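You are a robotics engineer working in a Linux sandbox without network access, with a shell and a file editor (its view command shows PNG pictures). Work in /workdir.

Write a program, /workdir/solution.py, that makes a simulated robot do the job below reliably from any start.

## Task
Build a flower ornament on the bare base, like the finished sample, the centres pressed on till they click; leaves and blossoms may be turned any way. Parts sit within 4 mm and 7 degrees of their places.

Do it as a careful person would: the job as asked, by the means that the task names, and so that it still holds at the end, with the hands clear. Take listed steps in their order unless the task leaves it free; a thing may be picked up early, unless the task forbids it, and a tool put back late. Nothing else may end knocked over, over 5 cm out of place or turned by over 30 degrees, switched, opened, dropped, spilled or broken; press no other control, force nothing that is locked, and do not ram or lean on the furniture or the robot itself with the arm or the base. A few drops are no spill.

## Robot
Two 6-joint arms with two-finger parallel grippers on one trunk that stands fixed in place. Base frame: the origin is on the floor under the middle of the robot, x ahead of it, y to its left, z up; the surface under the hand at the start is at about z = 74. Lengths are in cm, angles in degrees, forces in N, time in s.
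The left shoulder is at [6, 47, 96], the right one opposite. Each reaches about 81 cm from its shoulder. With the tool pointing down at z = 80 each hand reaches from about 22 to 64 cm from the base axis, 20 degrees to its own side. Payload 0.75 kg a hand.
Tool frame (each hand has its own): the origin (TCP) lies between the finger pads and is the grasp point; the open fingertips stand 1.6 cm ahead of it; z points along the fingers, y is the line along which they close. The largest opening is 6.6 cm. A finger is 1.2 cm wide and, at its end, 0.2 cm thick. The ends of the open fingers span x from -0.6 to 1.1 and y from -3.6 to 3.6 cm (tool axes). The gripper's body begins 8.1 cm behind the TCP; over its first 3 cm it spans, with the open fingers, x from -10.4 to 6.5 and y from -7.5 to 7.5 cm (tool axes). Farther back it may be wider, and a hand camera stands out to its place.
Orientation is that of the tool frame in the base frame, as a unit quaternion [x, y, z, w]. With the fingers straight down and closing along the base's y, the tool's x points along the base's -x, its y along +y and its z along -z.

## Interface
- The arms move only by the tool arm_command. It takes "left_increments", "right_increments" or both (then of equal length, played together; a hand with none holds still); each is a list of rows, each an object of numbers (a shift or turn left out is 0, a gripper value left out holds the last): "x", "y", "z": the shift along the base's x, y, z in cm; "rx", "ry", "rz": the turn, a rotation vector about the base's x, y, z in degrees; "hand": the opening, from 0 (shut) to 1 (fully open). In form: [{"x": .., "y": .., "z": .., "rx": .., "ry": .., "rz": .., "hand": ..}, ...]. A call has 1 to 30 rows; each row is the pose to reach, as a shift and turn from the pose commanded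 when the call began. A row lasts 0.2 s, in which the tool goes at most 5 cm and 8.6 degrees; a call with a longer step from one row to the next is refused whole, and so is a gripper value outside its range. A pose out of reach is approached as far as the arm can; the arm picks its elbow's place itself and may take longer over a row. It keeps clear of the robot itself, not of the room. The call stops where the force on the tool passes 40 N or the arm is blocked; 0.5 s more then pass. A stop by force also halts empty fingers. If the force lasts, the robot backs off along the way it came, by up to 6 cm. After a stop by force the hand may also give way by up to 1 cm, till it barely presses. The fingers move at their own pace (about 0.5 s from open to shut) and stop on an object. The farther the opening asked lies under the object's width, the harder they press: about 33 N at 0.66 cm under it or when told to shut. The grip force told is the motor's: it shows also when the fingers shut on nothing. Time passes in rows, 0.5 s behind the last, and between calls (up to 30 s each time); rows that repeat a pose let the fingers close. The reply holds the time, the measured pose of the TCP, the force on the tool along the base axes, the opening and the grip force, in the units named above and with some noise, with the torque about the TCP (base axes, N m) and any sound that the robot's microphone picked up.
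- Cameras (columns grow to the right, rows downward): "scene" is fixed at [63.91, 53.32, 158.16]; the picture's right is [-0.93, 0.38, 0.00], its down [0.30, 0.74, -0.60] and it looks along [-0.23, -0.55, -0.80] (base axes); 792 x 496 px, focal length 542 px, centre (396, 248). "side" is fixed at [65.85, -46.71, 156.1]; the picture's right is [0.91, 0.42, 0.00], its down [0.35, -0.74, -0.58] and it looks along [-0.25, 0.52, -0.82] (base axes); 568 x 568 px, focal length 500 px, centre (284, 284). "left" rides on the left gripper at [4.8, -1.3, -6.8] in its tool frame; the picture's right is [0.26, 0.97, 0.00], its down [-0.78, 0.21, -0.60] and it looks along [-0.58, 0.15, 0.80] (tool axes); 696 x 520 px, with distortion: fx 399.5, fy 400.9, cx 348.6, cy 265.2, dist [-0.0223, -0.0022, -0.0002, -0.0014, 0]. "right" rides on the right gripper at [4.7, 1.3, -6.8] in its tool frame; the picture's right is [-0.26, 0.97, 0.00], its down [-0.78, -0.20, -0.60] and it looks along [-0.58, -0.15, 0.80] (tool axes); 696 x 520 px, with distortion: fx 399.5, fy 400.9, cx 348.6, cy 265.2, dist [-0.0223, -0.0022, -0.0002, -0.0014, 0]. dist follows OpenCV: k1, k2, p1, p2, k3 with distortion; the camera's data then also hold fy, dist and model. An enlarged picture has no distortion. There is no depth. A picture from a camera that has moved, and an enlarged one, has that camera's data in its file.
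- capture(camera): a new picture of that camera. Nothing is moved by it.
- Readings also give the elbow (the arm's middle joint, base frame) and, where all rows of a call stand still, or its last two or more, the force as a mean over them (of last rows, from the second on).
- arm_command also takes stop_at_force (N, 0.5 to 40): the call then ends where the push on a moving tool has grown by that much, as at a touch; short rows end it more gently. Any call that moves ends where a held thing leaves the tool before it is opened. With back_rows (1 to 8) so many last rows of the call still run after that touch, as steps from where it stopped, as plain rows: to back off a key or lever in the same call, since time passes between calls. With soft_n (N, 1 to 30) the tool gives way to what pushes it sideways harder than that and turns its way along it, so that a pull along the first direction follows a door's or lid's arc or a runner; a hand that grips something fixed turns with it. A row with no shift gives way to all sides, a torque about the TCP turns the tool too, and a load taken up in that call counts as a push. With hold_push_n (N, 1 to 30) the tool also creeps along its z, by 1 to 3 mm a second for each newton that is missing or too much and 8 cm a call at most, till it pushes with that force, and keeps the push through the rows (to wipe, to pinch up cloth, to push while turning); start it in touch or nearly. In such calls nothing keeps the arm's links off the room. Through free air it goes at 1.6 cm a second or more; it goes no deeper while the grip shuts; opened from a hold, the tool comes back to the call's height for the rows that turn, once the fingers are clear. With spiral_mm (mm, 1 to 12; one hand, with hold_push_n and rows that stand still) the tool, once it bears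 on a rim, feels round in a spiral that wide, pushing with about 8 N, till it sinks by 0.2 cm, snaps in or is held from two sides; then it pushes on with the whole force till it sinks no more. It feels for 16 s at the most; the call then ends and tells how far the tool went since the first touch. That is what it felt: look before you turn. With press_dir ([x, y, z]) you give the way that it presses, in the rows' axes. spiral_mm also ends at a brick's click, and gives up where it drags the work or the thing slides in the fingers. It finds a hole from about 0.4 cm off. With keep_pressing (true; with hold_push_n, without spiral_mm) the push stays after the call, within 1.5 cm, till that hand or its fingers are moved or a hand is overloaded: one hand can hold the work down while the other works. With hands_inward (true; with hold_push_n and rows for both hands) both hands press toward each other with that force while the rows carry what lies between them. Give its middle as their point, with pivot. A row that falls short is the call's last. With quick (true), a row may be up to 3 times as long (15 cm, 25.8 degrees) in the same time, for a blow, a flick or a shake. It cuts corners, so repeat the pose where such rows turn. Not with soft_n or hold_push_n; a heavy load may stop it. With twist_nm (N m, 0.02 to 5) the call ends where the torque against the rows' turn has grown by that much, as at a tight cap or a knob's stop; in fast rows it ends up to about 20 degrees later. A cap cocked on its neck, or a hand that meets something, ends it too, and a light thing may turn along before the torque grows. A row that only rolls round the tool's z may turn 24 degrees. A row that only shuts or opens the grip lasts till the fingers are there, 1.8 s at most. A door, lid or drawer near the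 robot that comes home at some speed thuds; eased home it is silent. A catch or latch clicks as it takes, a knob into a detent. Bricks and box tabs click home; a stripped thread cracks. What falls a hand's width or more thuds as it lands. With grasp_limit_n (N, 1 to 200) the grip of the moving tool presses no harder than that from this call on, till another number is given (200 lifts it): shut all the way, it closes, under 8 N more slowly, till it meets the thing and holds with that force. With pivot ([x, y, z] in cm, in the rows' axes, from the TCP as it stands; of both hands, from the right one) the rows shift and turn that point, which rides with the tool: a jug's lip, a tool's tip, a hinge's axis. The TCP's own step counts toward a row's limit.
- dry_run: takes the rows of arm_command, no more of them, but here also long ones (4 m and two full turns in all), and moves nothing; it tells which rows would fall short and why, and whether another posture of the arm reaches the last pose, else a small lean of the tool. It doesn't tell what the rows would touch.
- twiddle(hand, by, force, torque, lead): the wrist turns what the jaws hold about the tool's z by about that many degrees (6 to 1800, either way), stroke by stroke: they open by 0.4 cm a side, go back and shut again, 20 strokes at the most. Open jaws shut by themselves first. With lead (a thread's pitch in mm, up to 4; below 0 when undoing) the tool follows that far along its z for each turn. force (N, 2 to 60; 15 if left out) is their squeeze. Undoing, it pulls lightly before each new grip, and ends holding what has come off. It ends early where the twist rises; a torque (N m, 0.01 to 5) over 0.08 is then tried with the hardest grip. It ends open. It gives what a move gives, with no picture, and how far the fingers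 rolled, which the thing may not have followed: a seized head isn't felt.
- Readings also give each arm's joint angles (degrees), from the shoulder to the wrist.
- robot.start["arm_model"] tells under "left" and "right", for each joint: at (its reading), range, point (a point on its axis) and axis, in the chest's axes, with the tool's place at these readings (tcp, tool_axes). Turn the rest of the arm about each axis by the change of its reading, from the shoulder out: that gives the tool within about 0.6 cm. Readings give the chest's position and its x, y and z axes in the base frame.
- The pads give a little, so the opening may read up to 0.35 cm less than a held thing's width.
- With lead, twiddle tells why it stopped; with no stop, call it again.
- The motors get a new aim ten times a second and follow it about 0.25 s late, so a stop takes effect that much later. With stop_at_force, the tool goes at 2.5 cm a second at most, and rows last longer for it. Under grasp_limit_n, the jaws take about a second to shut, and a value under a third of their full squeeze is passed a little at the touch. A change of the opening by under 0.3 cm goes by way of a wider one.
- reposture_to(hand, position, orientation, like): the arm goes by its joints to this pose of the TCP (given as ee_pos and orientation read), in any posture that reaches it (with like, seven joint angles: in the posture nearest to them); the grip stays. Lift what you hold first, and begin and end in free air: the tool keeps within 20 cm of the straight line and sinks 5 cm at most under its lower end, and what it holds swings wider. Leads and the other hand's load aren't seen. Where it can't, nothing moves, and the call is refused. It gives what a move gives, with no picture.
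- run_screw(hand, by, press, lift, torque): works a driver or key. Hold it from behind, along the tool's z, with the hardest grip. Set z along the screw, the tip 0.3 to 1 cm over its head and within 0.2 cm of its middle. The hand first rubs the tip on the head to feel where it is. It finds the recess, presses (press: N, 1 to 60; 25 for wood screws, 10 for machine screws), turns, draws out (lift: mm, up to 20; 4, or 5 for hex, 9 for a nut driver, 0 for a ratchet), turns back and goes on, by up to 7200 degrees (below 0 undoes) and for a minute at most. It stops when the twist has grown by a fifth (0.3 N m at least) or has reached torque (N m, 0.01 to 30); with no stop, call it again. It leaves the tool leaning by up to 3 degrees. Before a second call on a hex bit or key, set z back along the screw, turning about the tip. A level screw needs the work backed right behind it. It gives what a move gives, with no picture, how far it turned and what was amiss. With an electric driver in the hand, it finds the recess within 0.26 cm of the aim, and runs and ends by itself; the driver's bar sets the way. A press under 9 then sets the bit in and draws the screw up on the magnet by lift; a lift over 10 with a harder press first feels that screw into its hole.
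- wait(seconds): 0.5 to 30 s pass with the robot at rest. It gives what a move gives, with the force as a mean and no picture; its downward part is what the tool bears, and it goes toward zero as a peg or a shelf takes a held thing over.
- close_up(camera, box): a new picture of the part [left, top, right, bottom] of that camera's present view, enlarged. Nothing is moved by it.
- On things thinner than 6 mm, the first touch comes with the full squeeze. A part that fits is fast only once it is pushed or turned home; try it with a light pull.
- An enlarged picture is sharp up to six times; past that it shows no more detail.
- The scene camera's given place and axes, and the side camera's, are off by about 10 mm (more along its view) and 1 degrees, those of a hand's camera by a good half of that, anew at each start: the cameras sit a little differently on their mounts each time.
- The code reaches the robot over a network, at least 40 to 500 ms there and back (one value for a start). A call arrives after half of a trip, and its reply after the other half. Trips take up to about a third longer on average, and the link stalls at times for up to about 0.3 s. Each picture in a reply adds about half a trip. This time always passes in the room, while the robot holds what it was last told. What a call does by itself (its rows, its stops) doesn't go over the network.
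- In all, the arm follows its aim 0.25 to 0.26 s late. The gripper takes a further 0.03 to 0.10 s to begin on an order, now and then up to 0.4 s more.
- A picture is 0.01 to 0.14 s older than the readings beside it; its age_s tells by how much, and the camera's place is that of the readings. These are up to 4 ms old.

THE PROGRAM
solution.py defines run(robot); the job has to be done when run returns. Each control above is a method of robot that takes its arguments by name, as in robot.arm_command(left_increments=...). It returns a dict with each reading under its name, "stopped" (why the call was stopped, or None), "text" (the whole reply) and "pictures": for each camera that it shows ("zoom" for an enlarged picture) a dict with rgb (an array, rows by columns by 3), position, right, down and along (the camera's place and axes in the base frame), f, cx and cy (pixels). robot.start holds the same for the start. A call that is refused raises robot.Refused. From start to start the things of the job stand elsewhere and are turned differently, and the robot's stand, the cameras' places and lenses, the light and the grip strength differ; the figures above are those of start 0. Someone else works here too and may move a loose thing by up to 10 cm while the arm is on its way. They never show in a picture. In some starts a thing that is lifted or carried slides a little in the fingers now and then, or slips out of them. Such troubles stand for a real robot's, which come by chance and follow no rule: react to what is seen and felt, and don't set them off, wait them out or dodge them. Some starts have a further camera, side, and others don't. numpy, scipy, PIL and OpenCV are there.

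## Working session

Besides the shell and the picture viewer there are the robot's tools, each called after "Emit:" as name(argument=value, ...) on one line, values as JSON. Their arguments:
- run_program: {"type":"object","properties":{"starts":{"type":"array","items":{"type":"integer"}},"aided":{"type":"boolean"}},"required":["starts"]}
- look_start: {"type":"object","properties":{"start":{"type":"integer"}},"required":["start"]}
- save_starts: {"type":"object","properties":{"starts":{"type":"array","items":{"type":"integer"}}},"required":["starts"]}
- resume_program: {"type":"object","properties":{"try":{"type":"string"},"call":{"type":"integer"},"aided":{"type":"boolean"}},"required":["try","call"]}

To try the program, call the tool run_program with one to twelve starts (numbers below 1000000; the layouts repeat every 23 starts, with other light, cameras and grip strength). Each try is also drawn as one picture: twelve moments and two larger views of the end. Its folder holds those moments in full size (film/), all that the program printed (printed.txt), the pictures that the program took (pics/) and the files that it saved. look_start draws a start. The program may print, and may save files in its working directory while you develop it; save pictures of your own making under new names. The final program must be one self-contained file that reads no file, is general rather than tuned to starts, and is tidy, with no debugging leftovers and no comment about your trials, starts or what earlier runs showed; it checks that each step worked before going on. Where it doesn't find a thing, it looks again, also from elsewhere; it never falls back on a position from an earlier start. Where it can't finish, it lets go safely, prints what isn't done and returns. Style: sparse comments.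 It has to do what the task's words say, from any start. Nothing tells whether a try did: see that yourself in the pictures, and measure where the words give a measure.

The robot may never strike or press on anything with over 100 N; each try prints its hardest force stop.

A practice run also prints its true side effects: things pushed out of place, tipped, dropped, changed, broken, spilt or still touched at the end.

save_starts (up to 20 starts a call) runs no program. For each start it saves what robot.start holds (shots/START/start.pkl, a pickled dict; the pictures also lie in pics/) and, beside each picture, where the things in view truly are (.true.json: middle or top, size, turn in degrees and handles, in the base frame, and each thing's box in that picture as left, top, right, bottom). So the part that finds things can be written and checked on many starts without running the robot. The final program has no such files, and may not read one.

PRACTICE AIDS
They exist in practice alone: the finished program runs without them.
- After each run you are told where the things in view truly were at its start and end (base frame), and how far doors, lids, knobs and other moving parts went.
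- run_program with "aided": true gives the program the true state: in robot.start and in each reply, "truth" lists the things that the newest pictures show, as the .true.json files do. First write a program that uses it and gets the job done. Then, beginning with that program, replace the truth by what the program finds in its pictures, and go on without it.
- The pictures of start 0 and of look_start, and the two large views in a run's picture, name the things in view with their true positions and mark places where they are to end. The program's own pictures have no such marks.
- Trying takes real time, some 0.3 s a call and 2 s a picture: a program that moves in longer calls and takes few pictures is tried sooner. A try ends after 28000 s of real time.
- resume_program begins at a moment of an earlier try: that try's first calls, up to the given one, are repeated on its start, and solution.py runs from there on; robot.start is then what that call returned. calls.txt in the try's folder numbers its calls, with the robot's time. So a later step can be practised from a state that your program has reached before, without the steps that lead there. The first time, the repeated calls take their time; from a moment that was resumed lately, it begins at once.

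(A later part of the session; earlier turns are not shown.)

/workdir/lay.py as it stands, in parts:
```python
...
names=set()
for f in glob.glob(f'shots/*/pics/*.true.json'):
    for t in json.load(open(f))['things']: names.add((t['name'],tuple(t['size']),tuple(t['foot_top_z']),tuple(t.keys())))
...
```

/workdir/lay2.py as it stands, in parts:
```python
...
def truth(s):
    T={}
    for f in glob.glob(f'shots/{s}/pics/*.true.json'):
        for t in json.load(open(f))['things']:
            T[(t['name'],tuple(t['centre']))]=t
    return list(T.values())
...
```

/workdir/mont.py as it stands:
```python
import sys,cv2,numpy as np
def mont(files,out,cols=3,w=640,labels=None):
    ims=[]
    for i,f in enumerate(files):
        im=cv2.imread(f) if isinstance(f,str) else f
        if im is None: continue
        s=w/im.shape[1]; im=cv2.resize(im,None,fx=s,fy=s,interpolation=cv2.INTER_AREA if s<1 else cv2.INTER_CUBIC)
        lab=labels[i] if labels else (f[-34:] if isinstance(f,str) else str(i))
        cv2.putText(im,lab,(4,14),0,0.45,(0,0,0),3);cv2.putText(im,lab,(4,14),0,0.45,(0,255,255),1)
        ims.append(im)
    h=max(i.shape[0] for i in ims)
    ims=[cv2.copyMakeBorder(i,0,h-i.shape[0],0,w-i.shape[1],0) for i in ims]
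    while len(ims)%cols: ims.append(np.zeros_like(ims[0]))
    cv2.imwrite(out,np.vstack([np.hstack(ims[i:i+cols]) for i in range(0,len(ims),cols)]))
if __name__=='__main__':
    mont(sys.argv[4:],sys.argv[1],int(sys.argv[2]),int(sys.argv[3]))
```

```bash
cd /workdir; ls -d runs/*; cat > colstat.py <<'E'
import json,glob,cv2,numpy as np
S={}
for f in sorted(glob.glob('shots/*/pics/*.true.json')):
    im=cv2.imread(f.replace('.true.json','.png'))[...,::-1].astype(float)
    for t in json.load(open(f))['things']:
        if 'box' not in t: continue
        l,u,r,b=t['box']
        if (r-l)*(b-u)<100 or l<8 or u<8 or r>im.shape[1]-8 or b>im.shape[0]-8: continue
        px=im[u:b,l:r].reshape(-1,3); big=im[max(0,u-15):b+15,max(0,l-15):r+15].reshape(-1,3)
        sat=(big.max(1)-big.min(1))/(big.max(1)+1)
        g=big[(sat<np.percentile(sat,45))&(big.max(1)>60)]
        if len(g)<20: continue
        g=np.median(g,0)
        n=t['name'].replace(' clay','').replace('clay ','')
        if 'stem' in n: n='stem'
        q=px/g*g.mean(); s=(q.max(1)-q.min(1))
        if 'white' in n: s=q.min(1)
        m=np.median(px[s>=np.percentile(s,80)],0)
        S.setdefault(n,[]).append(np.r_[m,g])
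def hsv(c): return cv2.cvtColor(np.float32(c/255)[None],cv2.COLOR_RGB2HSV)[0]
for n,v in S.items():
    v=np.array(v); m,g=v[:,:3],v[:,3:]
    h=hsv(m/g*g.mean(1,keepdims=True)); h0=np.median(h[:,0]); h[:,0]=(h[:,0]-h0+180)%360-180+h0
    P=[3,15,50,85,97]
    print(n,len(v),'H',np.percentile(h[:,0],P).round(),'S',np.percentile(h[:,1],P).round(2),'V/g',np.percentile(m.max(1)/g.mean(1),P).round(2))
g=np.vstack([np.array(v)[:,3:] for v in S.values()]); print(np.percentile(g[:,0]/g[:,1],[1,10,50,90,99]),np.percentile(g[:,2]/g[:,1],[1,10,50,90,99]),np.percentile(g[:,1],[1,10,50,90,99]))
E
python3 colstat.py
```

```text
runs/002_start1
runs/004_start0
runs/005_start0
runs/006_start0
runs/006_start12
runs/006_start4
runs/006_start9
stem 455 H [ 25.  39.  89. 106. 138.] S [0.27 0.33 0.43 0.5  0.53] V/g [0.55 0.81 1.18 1.6  2.1 ]
leaf pair 445 H [ 99. 110. 117. 119. 122.] S [0.34 0.38 0.43 0.46 0.49] V/g [0.84 0.89 0.94 1.19 1.61]
pink blossom 94 H [336. 343. 345. 347. 353.] S [0.28 0.37 0.41 0.44 0.46] V/g [1.06 1.59 1.78 1.99 2.45]
blue blossom 91 H [208. 209. 210. 211. 212.] S [0.4  0.42 0.45 0.46 0.47] V/g [1.4  1.48 1.57 1.67 1.74]
bare base 103 H [18. 19. 20. 22. 26.] S [0.48 0.51 0.55 0.57 0.61] V/g [1.14 1.23 1.46 1.97 2.16]
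white blossom 118 H [  0.  39.  53. 212. 229.] S [0.01 0.03 0.07 0.1  0.14] V/g [1.04 1.36 1.74 2.18 2.59]
purple blossom 118 H [278. 280. 282. 284. 299.] S [0.29 0.33 0.36 0.37 0.39] V/g [1.13 1.18 1.25 1.48 1.84]
red heart bead 113 H [356. 357. 358. 359. 362.] S [0.55 0.6  0.65 0.67 0.68] V/g [1.15 1.29 1.37 1.81 2.15]
orange heart bead 105 H [23. 24. 25. 27. 30.] S [0.61 0.67 0.71 0.75 0.76] V/g [1.56 1.65 1.77 1.95 2.13]
flower centre 93 H [42. 43. 45. 47. 58.] S [0.51 0.66 0.74 0.78 0.8 ] V/g [1.24 1.39 1.61 1.86 2.29]
[0.91341728 0.97916667 1.03773585 1.10136314 1.1809862 ] [0.70929032 0.9068882  0.96551724 1.02336483 1.06389499] [ 70.    89.   123.   169.   223.66]
```

```bash
mkdir -p /workdir/src; cd /workdir; cat > src/00_head.py <<'E'
"""Builds the clay flower ornament: hearts on the pegs, then stem, leaf, blossom and centre for each flower.

Every part is located by fitting its outline to the pictures. One hand carries it, and both
hand cameras line it up with its place before it is lowered.
"""
import cv2
import numpy as np
from scipy.spatial.transform import Rotation

cv2.setNumThreads(1)

HANDS = ("left", "right")
UP = np.array([0.0, 0.0, 1.0])
TABLE = 74.0


class Failed(Exception):
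    """A step did not work out; the caller may look again and retry."""


# ---------------------------------------------------------------- geometry

def unit(v):
    return np.asarray(v, float) / (np.linalg.norm(v) + 1e-12)


def turn(rotvec):
    return cv2.Rodrigues(np.asarray(rotvec, float))[0]


def rotvec(R):
    return Rotation.from_matrix(R).as_rotvec()


def yawed(degrees):
    return turn([0, 0, np.radians(degrees)])


def pose(p=(0, 0, 0), R=None):
    T = np.eye(4)
    T[:3, 3] = p
    if R is not None:
        T[:3, :3] = R
    return T


def inverse(T):
    return pose(-T[:3, :3].T @ T[:3, 3], T[:3, :3].T)


def apply(T, points):
    return np.asarray(points, float) @ T[:3, :3].T + T[:3, 3]


def shifted(T, d):
    return pose(T[:3, 3] + d, T[:3, :3])


def heading(v):
    return np.degrees(np.arctan2(v[1], v[0]))


def toward(degrees):
    return np.array([np.cos(np.radians(degrees)), np.sin(np.radians(degrees)), 0.0])


def wrap(degrees, period=360.0):
    return (degrees + period / 2) % period - period / 2


def angle_between(a, b):
    return np.degrees(np.arccos(np.clip(unit(a) @ unit(b), -1, 1)))


def swing(a, b):
    """The shortest rotation that takes direction a to direction b."""
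    return turn(unit(np.cross(a, b)) * np.radians(angle_between(a, b)))


def flat(v):
    return float(np.hypot(v[0], v[1]))


def tool_axes(azimuth, tilt):
    """Fingers closing level, leaning by tilt from straight down toward the azimuth."""
    z = toward(azimuth) * np.sin(np.radians(tilt)) - UP * np.cos(np.radians(tilt))
    y = toward(azimuth + 90)
    return np.column_stack([np.cross(y, z), y, z])
E
cat > src/20_vision.py <<'E'


# ---------------------------------------------------------------- outline fitting

class Body:
    """A frame with an uncertain pose relative to its parent: sigma in cm and degrees, own axes."""

    def __init__(self, local, sigma=None, parent=None, shape=None, colour=None):
        self.local, self.prior = np.array(local), np.array(local)
        self.parent, self.shape, self.colour = parent, shape, colour
        self.sigma = None if sigma is None else np.r_[sigma[:3], np.radians(sigma[3:])]
        self.spread = None

    @property
    def T(self):
        return self.local if self.parent is None else self.parent.T @ self.local

    def chain(self):
        return [self] + (self.parent.chain() if self.parent else [])


class View:
    """An undistorted picture, seen from the body of its camera."""

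    def __init__(self, picture, camera, gain, blockers=()):
        self.camera, self.blockers = camera, list(blockers)
        self.f, self.centre = picture["f"], np.array([picture["cx"], picture["cy"]], float)
        self.rgb = picture["rgb"].astype(np.float32) * np.float32(gain / 255)
        self.size = np.array(self.rgb.shape[1::-1])
        smooth = cv2.GaussianBlur(self.rgb, (0, 0), 0.8)
        self.hsv = cv2.cvtColor(smooth, cv2.COLOR_RGB2HSV)
        r, g, b = cv2.split(np.sqrt(smooth + 0.02))
        self.feature = cv2.merge([(r + g + b) / 3, 1.3 * (r - g), 0.9 * (g - b)])
        self.cache = {}

    def project(self, points):
        local = apply(inverse(self.camera.T), points)
        depth = local[..., 2]
        return self.centre + self.f * local[..., :2] / np.maximum(depth, 0.1)[..., None], depth

    def rays(self, uv):
        xy = (np.asarray(uv, float) - self.centre) / self.f
        return np.concatenate([xy, np.ones_like(xy[..., :1])], -1) @ self.camera.T[:3, :3].T

    def on_plane(self, uv, height):
        origin, rays = self.camera.T[:3, 3], self.rays(uv)
        return origin + rays * ((height - origin[2]) / np.minimum(rays[..., 2], -1e-3))[..., None]

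    def inside(self, uv, margin=0):
        return np.all((uv >= margin) & (uv <= self.size - 1 - margin), -1)

    def likeness(self, colour):
        """How well each pixel matches a colour, from 0 to 1."""
        if colour not in self.cache:
            h, s, v = cv2.split(self.hsv)
            if colour == "white":
                m = ramp(s, 0.34, 0.22) * ramp(v, 0.25, 0.45)
            elif colour == "black":
                m = ramp(v, 0.42, 0.26) * ramp(s * v, 0.13, 0.07)
            else:
                low, high, dull, vivid = COLOURS[colour]
                off = np.abs(wrap(h - (low + high) / 2)) - (high - low) / 2
                m = ramp(off, 8, 0) * ramp(s, dull, vivid) * ramp(s * v, 0.02, 0.05)
            self.cache[colour] = m.astype(np.float32)
        return self.cache[colour]

    def edges(self, shrink):
        """Edge strength across eight directions, in a picture made smaller."""
        if shrink not in self.cache:
            small = cv2.resize(self.feature, None, fx=1 / shrink, fy=1 / shrink, interpolation=cv2.INTER_AREA)
            gx, gy = (cv2.Sobel(small, cv2.CV_32F, *d) / 4 for d in ((1, 0), (0, 1)))
            total = np.sqrt((gx * gx + gy * gy).sum(2))
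            maps = []
            for a in np.arange(8) * np.pi / 8:
                across = np.linalg.norm(gx * np.float32(np.cos(a)) + gy * np.float32(np.sin(a)), axis=2)
                maps.append(cv2.GaussianBlur((across / (total + 1e-6)) ** 6 * total / (total + 0.05), (0, 0), 0.8))
            self.cache[shrink] = np.array(maps)
        return self.cache[shrink]


def ramp(x, zero, one):
    return np.clip((x - zero) / (one - zero), 0, 1)


def pick_pixels(image, uv):
    uv = uv.astype(np.float32)
    return cv2.remap(image, uv[..., 0], uv[..., 1], cv2.INTER_LINEAR, borderMode=cv2.BORDER_REPLICATE)


class Patch:
    """The picture of one convex piece of a body."""

    def __init__(self, view, points):
        uv, depth = view.project(points)
        front = depth > 0.8
        self.seen = front.sum() > 2
        if not self.seen:
            return
        uv, depth, points = uv[front], depth[front], points[front]
        order = cv2.convexHull(uv.astype(np.float32), returnPoints=False)[:, 0]
        self.uv, self.depth, self.points = uv[order], depth[order], points[order]
        self.side = np.roll(self.uv, -1, 0) - self.uv
        self.length = np.linalg.norm(self.side, axis=1) + 1e-9
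        self.normal = np.column_stack([self.side[:, 1], -self.side[:, 0]]) / self.length[:, None]
        self.offset = (self.normal * self.uv).sum(1)
        self.seen = len(order) > 2 and bool(np.all(self.uv.max(0) > -200) and np.all(self.uv.min(0) < view.size + 200))

    def distance(self, uv):
        return (uv @ self.normal.T - self.offset).max(1)

    def border(self, step):
        ends = np.cumsum(self.length)
        along = np.arange(step / 2, min(ends[-1], 4000 * step), step)
        i = np.searchsorted(ends, along)
        j = (i + 1) % len(ends)
        t = 1 - (ends[i] - along) / self.length[i]
        w = t / self.depth[j] / (t / self.depth[j] + (1 - t) / self.depth[i])
        points = self.points[i] + w[:, None] * (self.points[j] - self.points[i])
        return points, self.uv[i] + t[:, None] * self.side[i], self.normal[i]


def patches(view, body):
    T = body.T
    return [p for p in (Patch(view, apply(T, piece)) for piece in body.shape.pieces) if p.seen]


def hidden(view, body, uv, depth, margin):
    """Which of these pixels are covered by something nearer than the body."""
    covered = np.zeros(len(uv), bool)
    for other in view.blockers:
        if other is not body:
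            for p in patches(view, other):
                covered |= (p.distance(uv) < margin) & (other.shape.in_front | (depth > p.depth.mean() - other.shape.lead))
    return covered


def outline(view, body, step=5.0, margin=4):
    """Visible border samples of a body: points, pixels, outward normals, and whether they rim a hole."""
    own, T = patches(view, body), body.T
    eye = apply(inverse(T), view.camera.T[:3, 3])
    holes = [Patch(view, apply(T, rim)) for rim, up in body.shape.holes if unit(eye - rim.mean(0))[2] * up > 0.12]
    found = [np.zeros((0, 8))]
    for p in own + [h for h in holes if h.seen]:
        is_hole = p not in own
        points, uv, normal = p.border(step / 2 if is_hole else step)
        keep = view.inside(uv, margin)
        for other in own:
            if other is not p and not is_hole:
                keep &= other.distance(uv + normal) > 0
        found.append(np.column_stack([points, uv, normal, np.full(len(uv), is_hole)])[keep])
    found = np.vstack(found)
    found = found[~hidden(view, body, found[:, 3:5], view.project(found[:, :3])[1], 3)]
    return found[:, :3], found[:, 3:5], found[:, 5:7], found[:, 7] > 0


def seek_edges(view, body, uv, normal, is_hole, reach):
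    """The offset along each normal of the edge that best fits the body's colour, and its quality."""
    stride = max(1.0, reach / 12)
    n = int(np.ceil(reach / stride)) + 3
    s = np.arange(-n, n + 1) * stride
    line = uv[:, None] + s[None, :, None] * normal[:, None]
    feature, like = pick_pixels(view.feature, line), pick_pixels(view.likeness(body.colour), line)
    change = feature[:, 2:] - feature[:, :-2]
    strength = np.linalg.norm(change, axis=2)
    g = strength[:, 2:-2]
    inner, outer = (like[:, :-6] + like[:, 1:-5]) / 2, (like[:, 6:] + like[:, 5:-1]) / 2
    if body.colour == "white":
        fits = (0.25 + 0.75 * inner) * np.where(change[:, 2:-2, 0] < 0, 1.0, 0.6)
    else:
        fits = (0.06 + 0.94 * inner) * (1 - 0.7 * outer)
    fits[is_hole] = ((0.3 + 0.7 * outer) * np.where(change[:, 2:-2, 0] > 0, 1.0, 0.3))[is_hole]
    peak = (g >= strength[:, 1:-3]) & (g >= strength[:, 3:-1]) & view.inside(line[:, 3:-3], 2)
    quality = fits * peak * ramp(g, 0.008, 0.04) * (0.6 + 0.4 * ramp(g, 0.04, 0.25))
    best = np.argmax(quality * np.exp(-0.7 * (s[3:-3] / reach) ** 2), 1)
    row = np.arange(len(uv))
    before, at, after = (strength[row, best + k] for k in (1, 2, 3))
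    fraction = np.clip(0.5 * (after - before) / np.maximum(2 * at - before - after, 1e-6), -0.5, 0.5)
    return s[best + 3] + fraction * stride, quality[row, best]


def adjust(matches, steps=3):
    """Moves the free bodies so that matched points land on their edges, within the priors."""
    free = list({id(b): b for m in matches for b in m["body"].chain() + m["view"].camera.chain()
                 if b.sigma is not None}.values())
    where = {id(b): slice(6 * i, 6 * i + 6) for i, b in enumerate(free)}
    for _ in range(steps):
        H, g = np.zeros((6 * len(free),) * 2), np.zeros(6 * len(free))
        for b in free:
            D, k = inverse(b.prior) @ b.local, where[id(b)]
            J = np.eye(6)
            J[:3, :3] = D[:3, :3]
            J /= b.sigma[:, None]
            H[k, k] += J.T @ J
            g[k] += J.T @ (np.r_[D[:3, 3], rotvec(D[:3, :3])] / b.sigma)
        for m in matches:
            view, points, normal = m["view"], apply(m["body"].T, m["points"]), m["normal"]
            uv, depth = view.project(points)
            error = ((uv - m["target"]) * normal).sum(1)
            slope = np.column_stack([view.f * normal, -((uv - view.centre) * normal).sum(1)])
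            slope = slope @ view.camera.T[:3, :3].T / depth[:, None]
            J = np.zeros((len(uv), len(g)))
            for sign, body in ((1, m["body"]), (-1, view.camera)):
                for b in body.chain():
                    if b.sigma is not None:
                        T = b.T
                        J[:, where[id(b)]] += sign * np.hstack([slope @ T[:3, :3], np.cross(points - T[:3, 3], slope) @ T[:3, :3]])
            w = m["weight"] / (1 + (error / m["scale"]) ** 2) ** 2
            H += J.T @ (J * w[:, None])
            g += J.T @ (w * error)
        spread = np.linalg.inv(H)
        step = -spread @ g
        for b in free:
            k = where[id(b)]
            b.local, b.spread = b.local @ pose(step[k][:3], turn(step[k][3:])), spread[k, k]


def fit(pairs, slack=(0.4, 0.25, 0.15, 0.08, 0.05)):
    """Fits the bodies to their pictures together; slack is how far each pass seeks, in cm."""
    for far in slack:
        matches = []
        for view, body in pairs:
            points, uv, normal, is_hole = outline(view, body)
            if len(uv) < 4:
                continue
            px = view.f / view.project(points)[1]
            rough = np.where(is_hole, 0.012, body.shape.rough)
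            reach = float(np.clip(np.median(px) * max(far, 2 * body.shape.rough), 2.5, 60))
            offset, quality = seek_edges(view, body, uv, normal, is_hole, reach)
            noise = np.hypot(0.5, rough * px)
            share = np.minimum(1, np.where(is_hole, 10.0, 5.0) / (0.6 * px))
            matches.append(dict(view=view, body=body, points=apply(inverse(body.T), points), normal=normal,
                                target=uv + offset[:, None] * normal, weight=quality * share / noise ** 2,
                                scale=np.maximum(2.2 * noise, 0.9 * far * px)))
        if matches:
            adjust(matches)


def agreement(view, body):
    """The share of the visible outline that lies on a fitting edge, and that outline's length in cm."""
    points, uv, normal, is_hole = outline(view, body, 3.0)
    if len(uv) < 6:
        return 0.0, 0.0
    px = view.f / view.project(points)[1]
    near = np.hypot(1.3, 2.2 * body.shape.rough * px)
    offset, quality = seek_edges(view, body, uv, normal, is_hole, max(2.5, 1.5 * float(np.median(near))))
    length = np.where(is_hole, 1.5, 3.0) / px
    return float(np.average((np.abs(offset) < near) * ramp(quality, 0.08, 0.35), weights=length)), float(length.sum())


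def silhouette(view, body, shrink=1):
    mask = np.zeros(tuple(np.round(view.size[::-1] / shrink).astype(int)), np.uint8)
    for p in patches(view, body):
        corners = np.clip((p.uv + 0.5) / shrink - 0.5, -3e4, 3e4)
        cv2.fillConvexPoly(mask, np.round(corners * 16).astype(np.int32), 1, shift=4)
    return mask


def scan(view, body, radius, yaws=(0,)):
    """Seeks the body within radius cm of its place, at these turns, and moves it to the best match."""
    start = body.local.copy()
    px = view.f / max(2.0, np.median(view.project(apply(body.T, body.shape.cloud))[1]))
    shrink = int(np.clip(round(px * body.shape.grain), 1, 12))
    edges = view.edges(shrink)
    height, width = edges.shape[1:]
    like = cv2.resize(view.likeness(body.colour), (width, height), interpolation=cv2.INTER_AREA)
    n = int(min(radius * px / shrink + 2, 90))
    stack = np.pad(np.concatenate([edges, like[None]]), ((0, 0), (n + 4,) * 2, (n + 4,) * 2))
    dy, dx = np.mgrid[-n:n + 1, -n:n + 1]
    penalty = 0.12 * (dx * dx + dy * dy) / n ** 2
    best = (-1.0, None)
    for yaw in yaws:
        body.local = start @ pose(R=yawed(yaw))
        points, uv, normal, is_hole = outline(view, body, 2.0 * shrink, 0)
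        if len(uv) < 8:
            continue
        bins = np.round(np.arctan2(normal[:, 1], normal[:, 0]) / (np.pi / 8)).astype(int) % 8
        score = np.zeros(dx.shape, np.float32)
        chosen = np.arange(0, len(uv), 1 + len(uv) // 120)
        for i in chosen:
            at = (uv[i] + 0.5) / shrink - 0.5 + 4
            terms = [(bins[i], 0, 1.0)]
            if not is_hole[i]:
                terms += [(8, -2.0, 0.3)] if body.colour == "white" else [(8, -2.0, 0.7), (8, 2.0, -0.45)]
            for layer, out, weight in terms:
                x, y = np.clip(np.round(at + out * normal[i]).astype(int), 0, (width + 7, height + 7))
                score += weight * stack[layer, y:y + 2 * n + 1, x:x + 2 * n + 1]
        score = score / len(chosen) - penalty
        k = np.unravel_index(np.argmax(score), score.shape)
        if score[k] > best[0]:
            match = dict(view=view, body=body, points=apply(inverse(body.T), points), normal=normal,
                         target=uv + shrink * np.array([dx[k], dy[k]]), scale=1e4,
                         weight=np.full(len(uv), 30.0 / len(uv) / shrink ** 2))
            best = (float(score[k]), yaw, match)
    body.local = start
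    if best[1] is not None:
        body.local, body.prior = start @ pose(R=yawed(best[1])), body.prior @ pose(R=yawed(best[1]))
        adjust([best[2]])
    return best[0]
E
cat > src/10_shapes.py <<'E'


# ---------------------------------------------------------------- the kit

class Shape:
    """Convex pieces and hole rims in cm. rough: how far the clay strays from them; grain: search step."""

    def __init__(self, pieces, holes=(), rough=0.03, grain=0.12, in_front=False, lead=0.0):
        self.pieces, self.holes = [np.asarray(p, float) for p in pieces], list(holes)
        self.rough, self.grain, self.in_front, self.lead = rough, grain, in_front, lead
        self.cloud = np.vstack([p[::1 + len(p) // 40] for p in self.pieces])


def ring(radius, z, x=0.0, y=0.0, n=36, phase=0.0):
    a = np.arange(n) * 2 * np.pi / n + phase
    return np.column_stack([x + radius * np.cos(a), y + radius * np.sin(a), np.full(n, z)])


def lathe(*profile):
    return np.vstack([ring(r, z) for r, z in profile])


def slab(length, width, height):
    a = np.linspace(-0.5, 0.5, 15)
    rim = [(u * length, v * width) for u in a for v in (-0.5, 0.5)] + [(v * length, u * width) for u in a for v in (-0.5, 0.5)]
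    return np.array([(x, y, z) for x, y in rim for z in (0, height)])


# hue from, hue to, saturation where it begins to count and where it counts fully
COLOURS = {"clay": (8, 27, 0.28, 0.42), "green": (72, 140, 0.16, 0.28), "pink": (322, 356, 0.12, 0.24),
           "blue": (195, 222, 0.18, 0.32), "purple": (262, 305, 0.12, 0.24), "red": (345, 368, 0.35, 0.52),
           "orange": (20, 38, 0.50, 0.64), "yellow": (36, 60, 0.40, 0.58), "wood": (28, 52, 0.18, 0.32)}

BASE_TOP = 3.0
HOLES = [(-9.9, 2.3), (-3.3, 2.3), (3.3, 2.3), (9.9, 2.3)]
BASE = Shape([slab(28, 10.6, BASE_TOP)], [], rough=0.015, grain=0.3)
E
cat > dev.py <<'E'
import glob,json,pickle
exec(''.join(open(f).read() for f in sorted(glob.glob('/workdir/src/*.py'))))
from mont import mont
np.set_printoptions(precision=2,suppress=True,linewidth=170)
def camT(p):
    R=np.column_stack([p['right'],p['down'],p['along']]); u,s,v=np.linalg.svd(R); return pose(p['position'],u@v)
def draw(view,bodies,scale=1,crop=None):
    im=np.clip(view.rgb*255,0,255).astype(np.uint8)[...,::-1].copy()
    if scale!=1: im=cv2.resize(im,None,fx=scale,fy=scale,interpolation=cv2.INTER_CUBIC)
    for b in bodies:
        P,uv,n,h=outline(view,b,4.0)
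        for u,k in zip(uv,h): cv2.circle(im,tuple(np.round(((u+.5)*scale-.5)*16).astype(int).tolist()),12,(0,255,255) if k else (255,255,0),-1,cv2.LINE_AA,4)
    return im
def truth(s):
    T={}
    for f in glob.glob(f'/workdir/shots/{s%23}/pics/*.true.json'):
        for t in json.load(open(f))['things']: T[(t['name'],tuple(t['centre']))]=t
    return list(T.values())
def tbase(s):
    t=[t for t in truth(s) if 'base' in t['name']][0]; return pose(t['centre'][:2]+[74],yawed(t['yaw']))
def rectify(view,T,z,ext,res):
    xs=np.arange(-ext[0],ext[0],res); ys=np.arange(ext[1],-ext[1],-res)
    X,Y=np.meshgrid(xs,ys); uv,_=view.project(apply(T,np.stack([X,Y,np.full_like(X,z)],-1)))
    return pick_pixels(view.rgb,uv),xs,ys
def u8(im): return np.clip(im*255,0,255).astype(np.uint8)[...,::-1].copy()
E
cat > t1.py <<'E'
from dev import *
ims=[]
for s in (0,9):
  L=pickle.load(open(f'runs/006_start{s}/log.pkl','rb'))
  for tag,r in [x for x in L if x[0][-1]=='zoom'][::5]:
    p=r['pictures']['zoom']; cam=Body(camT(p),[1,1,1,4,4,4]); v=View(p,cam,np.ones(3)); b=Body(tbase(s),shape=BASE,colour='clay')
    sc=scan(v,b,4); fit([(v,b)],(1.2,.8,.5,.3,.15,.08,.05)); D=inverse(cam.prior)@cam.local
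    print(tag,round(sc,2),np.round(agreement(v,b),2),D[:3,3],np.degrees(rotvec(D[:3,:3])))
    ims.append(draw(v,[b]))
mont(ims,'v/a.png',4,480)
E
time python3 t1.py
```

```text
('pose', 'left', 'zoom') 1.05 [ 0.91 54.72] [ 0.33  0.2  -0.78] [0.55 0.8  2.77]
('pose', 'left', 'zoom') 1.02 [ 1.  55.5] [ 0.26 -0.11 -0.84] [ 1.12 -1.01  2.95]
('pose', 'left', 'zoom') 0.96 [ 0.92 76.17] [ 0.21  0.17 -0.86] [0.02 1.95 2.4 ]
('pose', 'left', 'zoom') 1.11 [ 0.94 52.13] [ 0.32  0.11 -0.87] [0.35 0.72 2.87]
('pose', 'right', 'zoom') 0.95 [ 0.83 71.33] [ 0.4  -0.7  -1.07] [-3.2  1.1 -1.8]
('pose', 'right', 'zoom') 1.12 [ 0.85 71.64] [ 3.31 -5.97  0.14] [-10.78  -4.93  -6.96]
('pose', 'right', 'zoom') 0.86 [ 0.85 54.95] [-0.22 -1.29 -1.48] [-2.38  0.38 -4.47]
('pose', 'left', 'zoom') 1.1 [ 0.97 73.5 ] [ 0.1   0.11 -0.91] [ 0.79 -0.38 -2.1 ]
('pose', 'left', 'zoom') 1.07 [ 0.8  75.03] [ 0.04  0.05 -0.68] [-0.41 -1.05 -1.76]
('pose', 'left', 'zoom') 1.28 [ 1.   67.81] [ 0.11  0.18 -0.6 ] [-1.12 -0.57 -1.52]
('pose', 'left', 'zoom') 1.19 [ 0.9  60.02] [ 0.09  0.21 -0.7 ] [-0.83 -0.56 -1.75]
('pose', 'right', 'zoom') 0.67 [ 0.69 50.41] [ 0.58 -3.45 -0.89] [-10.07  -5.51  -3.03]
('pose', 'right', 'zoom') 0.69 [ 0.71 49.47] [ 0.98 -2.63 -1.05] [-8.74 -5.91 -2.04]
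('pose', 'right', 'zoom') 0.87 [ 0.92 78.51] [-0.23  0.18  0.36] [ 2.98 -0.32  4.23]
real	0m3.051s
user	0m2.470s
sys	0m0.668s
```

View /workdir/v/a.png

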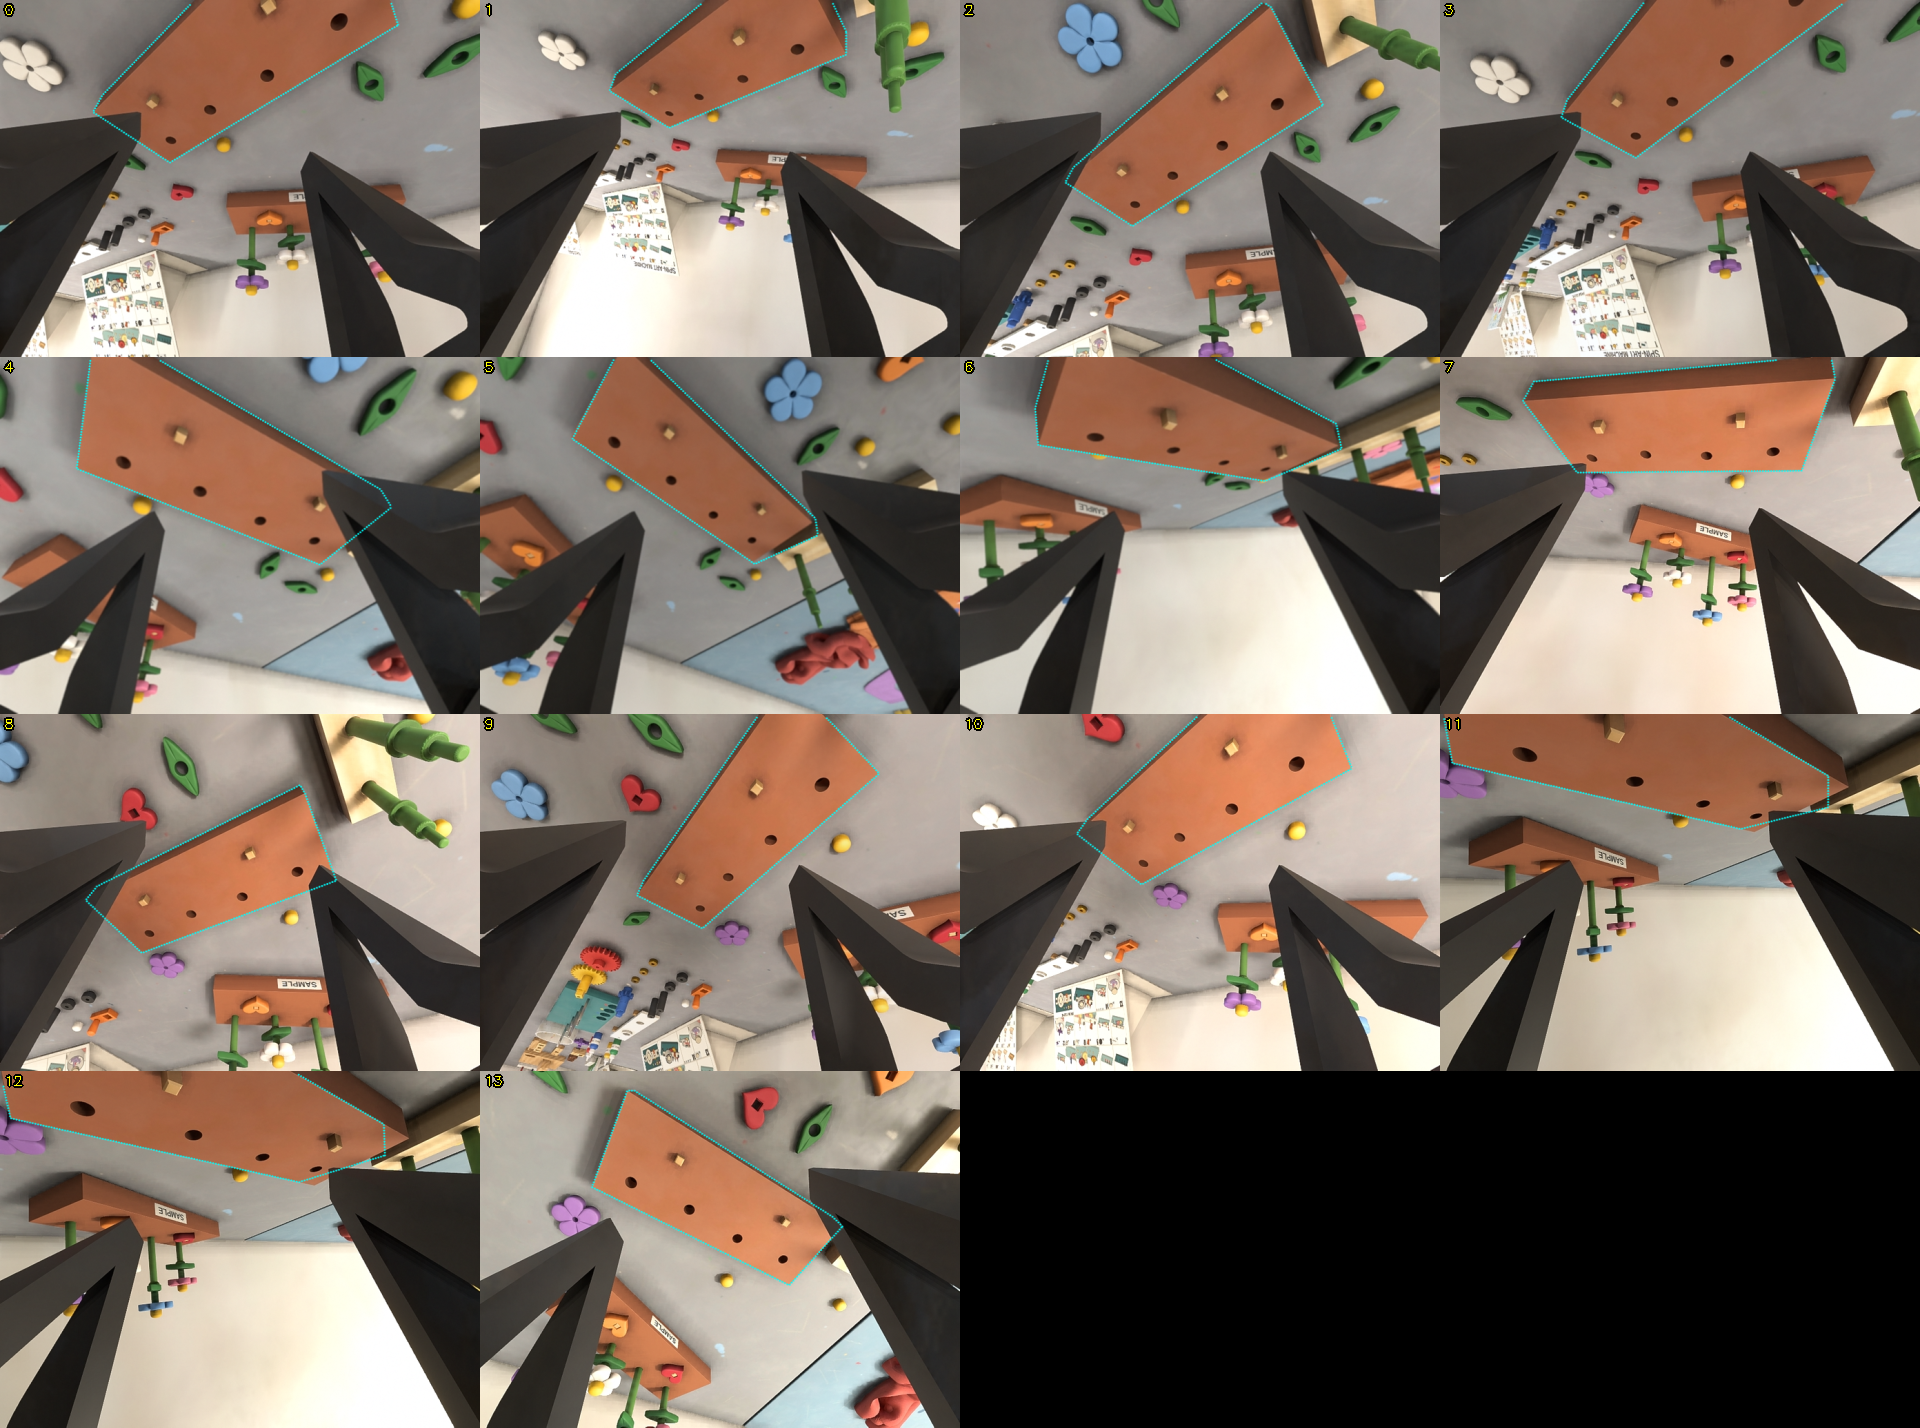

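```bash
cd /workdir; cat >> dev.py <<'E'
from scipy.optimize import least_squares
from scipy.sparse import lil_matrix
def calibrate(make,x0,pairs,move='body',rounds=3,slack=(.2,.1,.06),reach=.12,sig=None,verbose=True):
    """shape parameters + one free pose per pair"""
    x0=np.array(x0,float); x=x0.copy(); n=len(x); sig=np.full(n,1.0) if sig is None else np.array(sig,float)
    for r in range(rounds):
        sh=make(x); data=[]
        for v,b in pairs:
            b.shape=sh; fit([(v,b)],slack)
            P,uv,nr,h=outline(v,b,4.0); px=v.f/np.median(v.project(P)[1])
            o,q=seek_edges(v,b,uv,nr,h,max(3,reach*px)); k=q>0.3
            fb=b if move=='body' else v.camera
            data.append(((uv+o[:,None]*nr)[k],h[k],px,fb,fb.local.copy()))
        def res(z):
            sh=make(z[:n]); out=[(z[:n]-x0)/sig*0.02]
            for i,((v,b),(e,h,px,fb,L0)) in enumerate(zip(pairs,data)):
                d=z[n+6*i:n+6*i+6]; fb.local=L0@pose(d[:3],turn(d[3:]/10)); b.shape=sh
                D=np.min([p.distance(e) for p in patches(v,b)],0)
                if h.any():
                    hs=[Patch(v,apply(b.T,rim)) for rim,up in sh.holes if up>0]
                    D[h]=np.min([p.distance(e[h]) for p in hs if p.seen],0)
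                E=inverse(fb.prior)@fb.local
                out+= [D/px, 0.03*np.r_[E[:3,3],rotvec(E[:3,:3])]/fb.sigma]
            return np.concatenate(out)
        m=n+sum(len(d[0])+6 for d in data); S=lil_matrix((m,n+6*len(pairs))); S[:,:n]=1; k=n
        for i,d in enumerate(data): S[k:k+len(d[0])+6,n+6*i:n+6*i+6]=1; k+=len(d[0])+6
        from scipy.optimize._numdiff import approx_derivative,group_columns
        S=S.tocsc(); G=group_columns(S)
        jac=lambda z: approx_derivative(res,z,method='2-point',abs_step=2e-3,sparsity=(S,G)).toarray()
        s=least_squares(res,np.r_[x,np.zeros(6*len(pairs))],jac=jac,loss='cauchy',f_scale=0.03,max_nfev=12)
        e=res(s.x); x=s.x[:n]
        if verbose: print(np.round(x,3).tolist(),'med %.4f rms %.4f'%(np.median(np.abs(e)),np.sqrt(np.mean(np.minimum(e**2,.01)))))
    return x
E
cat > t2.py <<'E'
from dev import *
pairs=[]
for s in (0,4,9,12):
  L=pickle.load(open(f'runs/006_start{s}/log.pkl','rb'))
  for tag,r in [x for x in L if x[0][-1]=='zoom']:
    p=r['pictures']['zoom']; cam=Body(camT(p),[1,1,1,4,4,4]); v=View(p,cam,np.ones(3)); b=Body(tbase(s),shape=BASE,colour='clay')
    sc=scan(v,b,4); fit([(v,b)],(1.2,.8,.5,.3,.15,.08,.05)); D=inverse(cam.prior)@cam.local
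    a,l=agreement(v,b)
    if a>0.88 and l>68 and np.linalg.norm(D[:3,3])<2.5: pairs.append((v,b))
pairs=pairs[::2][:14]
print(len(pairs))
x=calibrate(lambda x:Shape([slab(28,x[0],x[1])],rough=.015),[10.6,3],pairs,'cam',3,(.4,.2,.1),.25)
ims=[u8(rectify(v,b.T,x[1],(15,6),0.025)[0]) for v,b in pairs]
m=np.median(ims,0).astype(np.uint8)
for g in range(-14,15): cv2.line(m,(int((g+15)/.025),0),(int((g+15)/.025),15),(255,255,255))
cv2.imwrite('v/a.png',m)
g=cv2.cvtColor(m,cv2.COLOR_BGR2GRAY); n,lab,st,ce=cv2.connectedComponentsWithStats((g<0.66*np.median(g)).astype(np.uint8))
for s,c in zip(st[1:],ce[1:]):
    if s[4]>300: print(c[0]*.025-15,6-c[1]*.025,np.sqrt(s[4]/np.pi)*.025)
E
time python3 t2.py
```

```text
11
[10.564, 3.034] med 0.0049 rms 0.0169
[10.561, 3.037] med 0.0046 rms 0.0169
[10.56, 3.039] med 0.0046 rms 0.0169
-5.5020942772387365 4.122593628329522 2.5373638555447457
-3.5149892357373513 2.6982104413347683 0.6079780878707118
10.495681701691442 2.686635058944131 0.6230081199032319
-10.519529293940911 2.303417626439659 0.6303098656162252
3.482151649433778 2.271602658788774 0.6356529019634453
-6.954786245353159 -3.694888475836432 0.32715699477360966
-1.2971881254169446 -5.660284634200579 2.1150055837459587
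real	0m20.317s
user	0m19.080s
sys	0m3.528s
```

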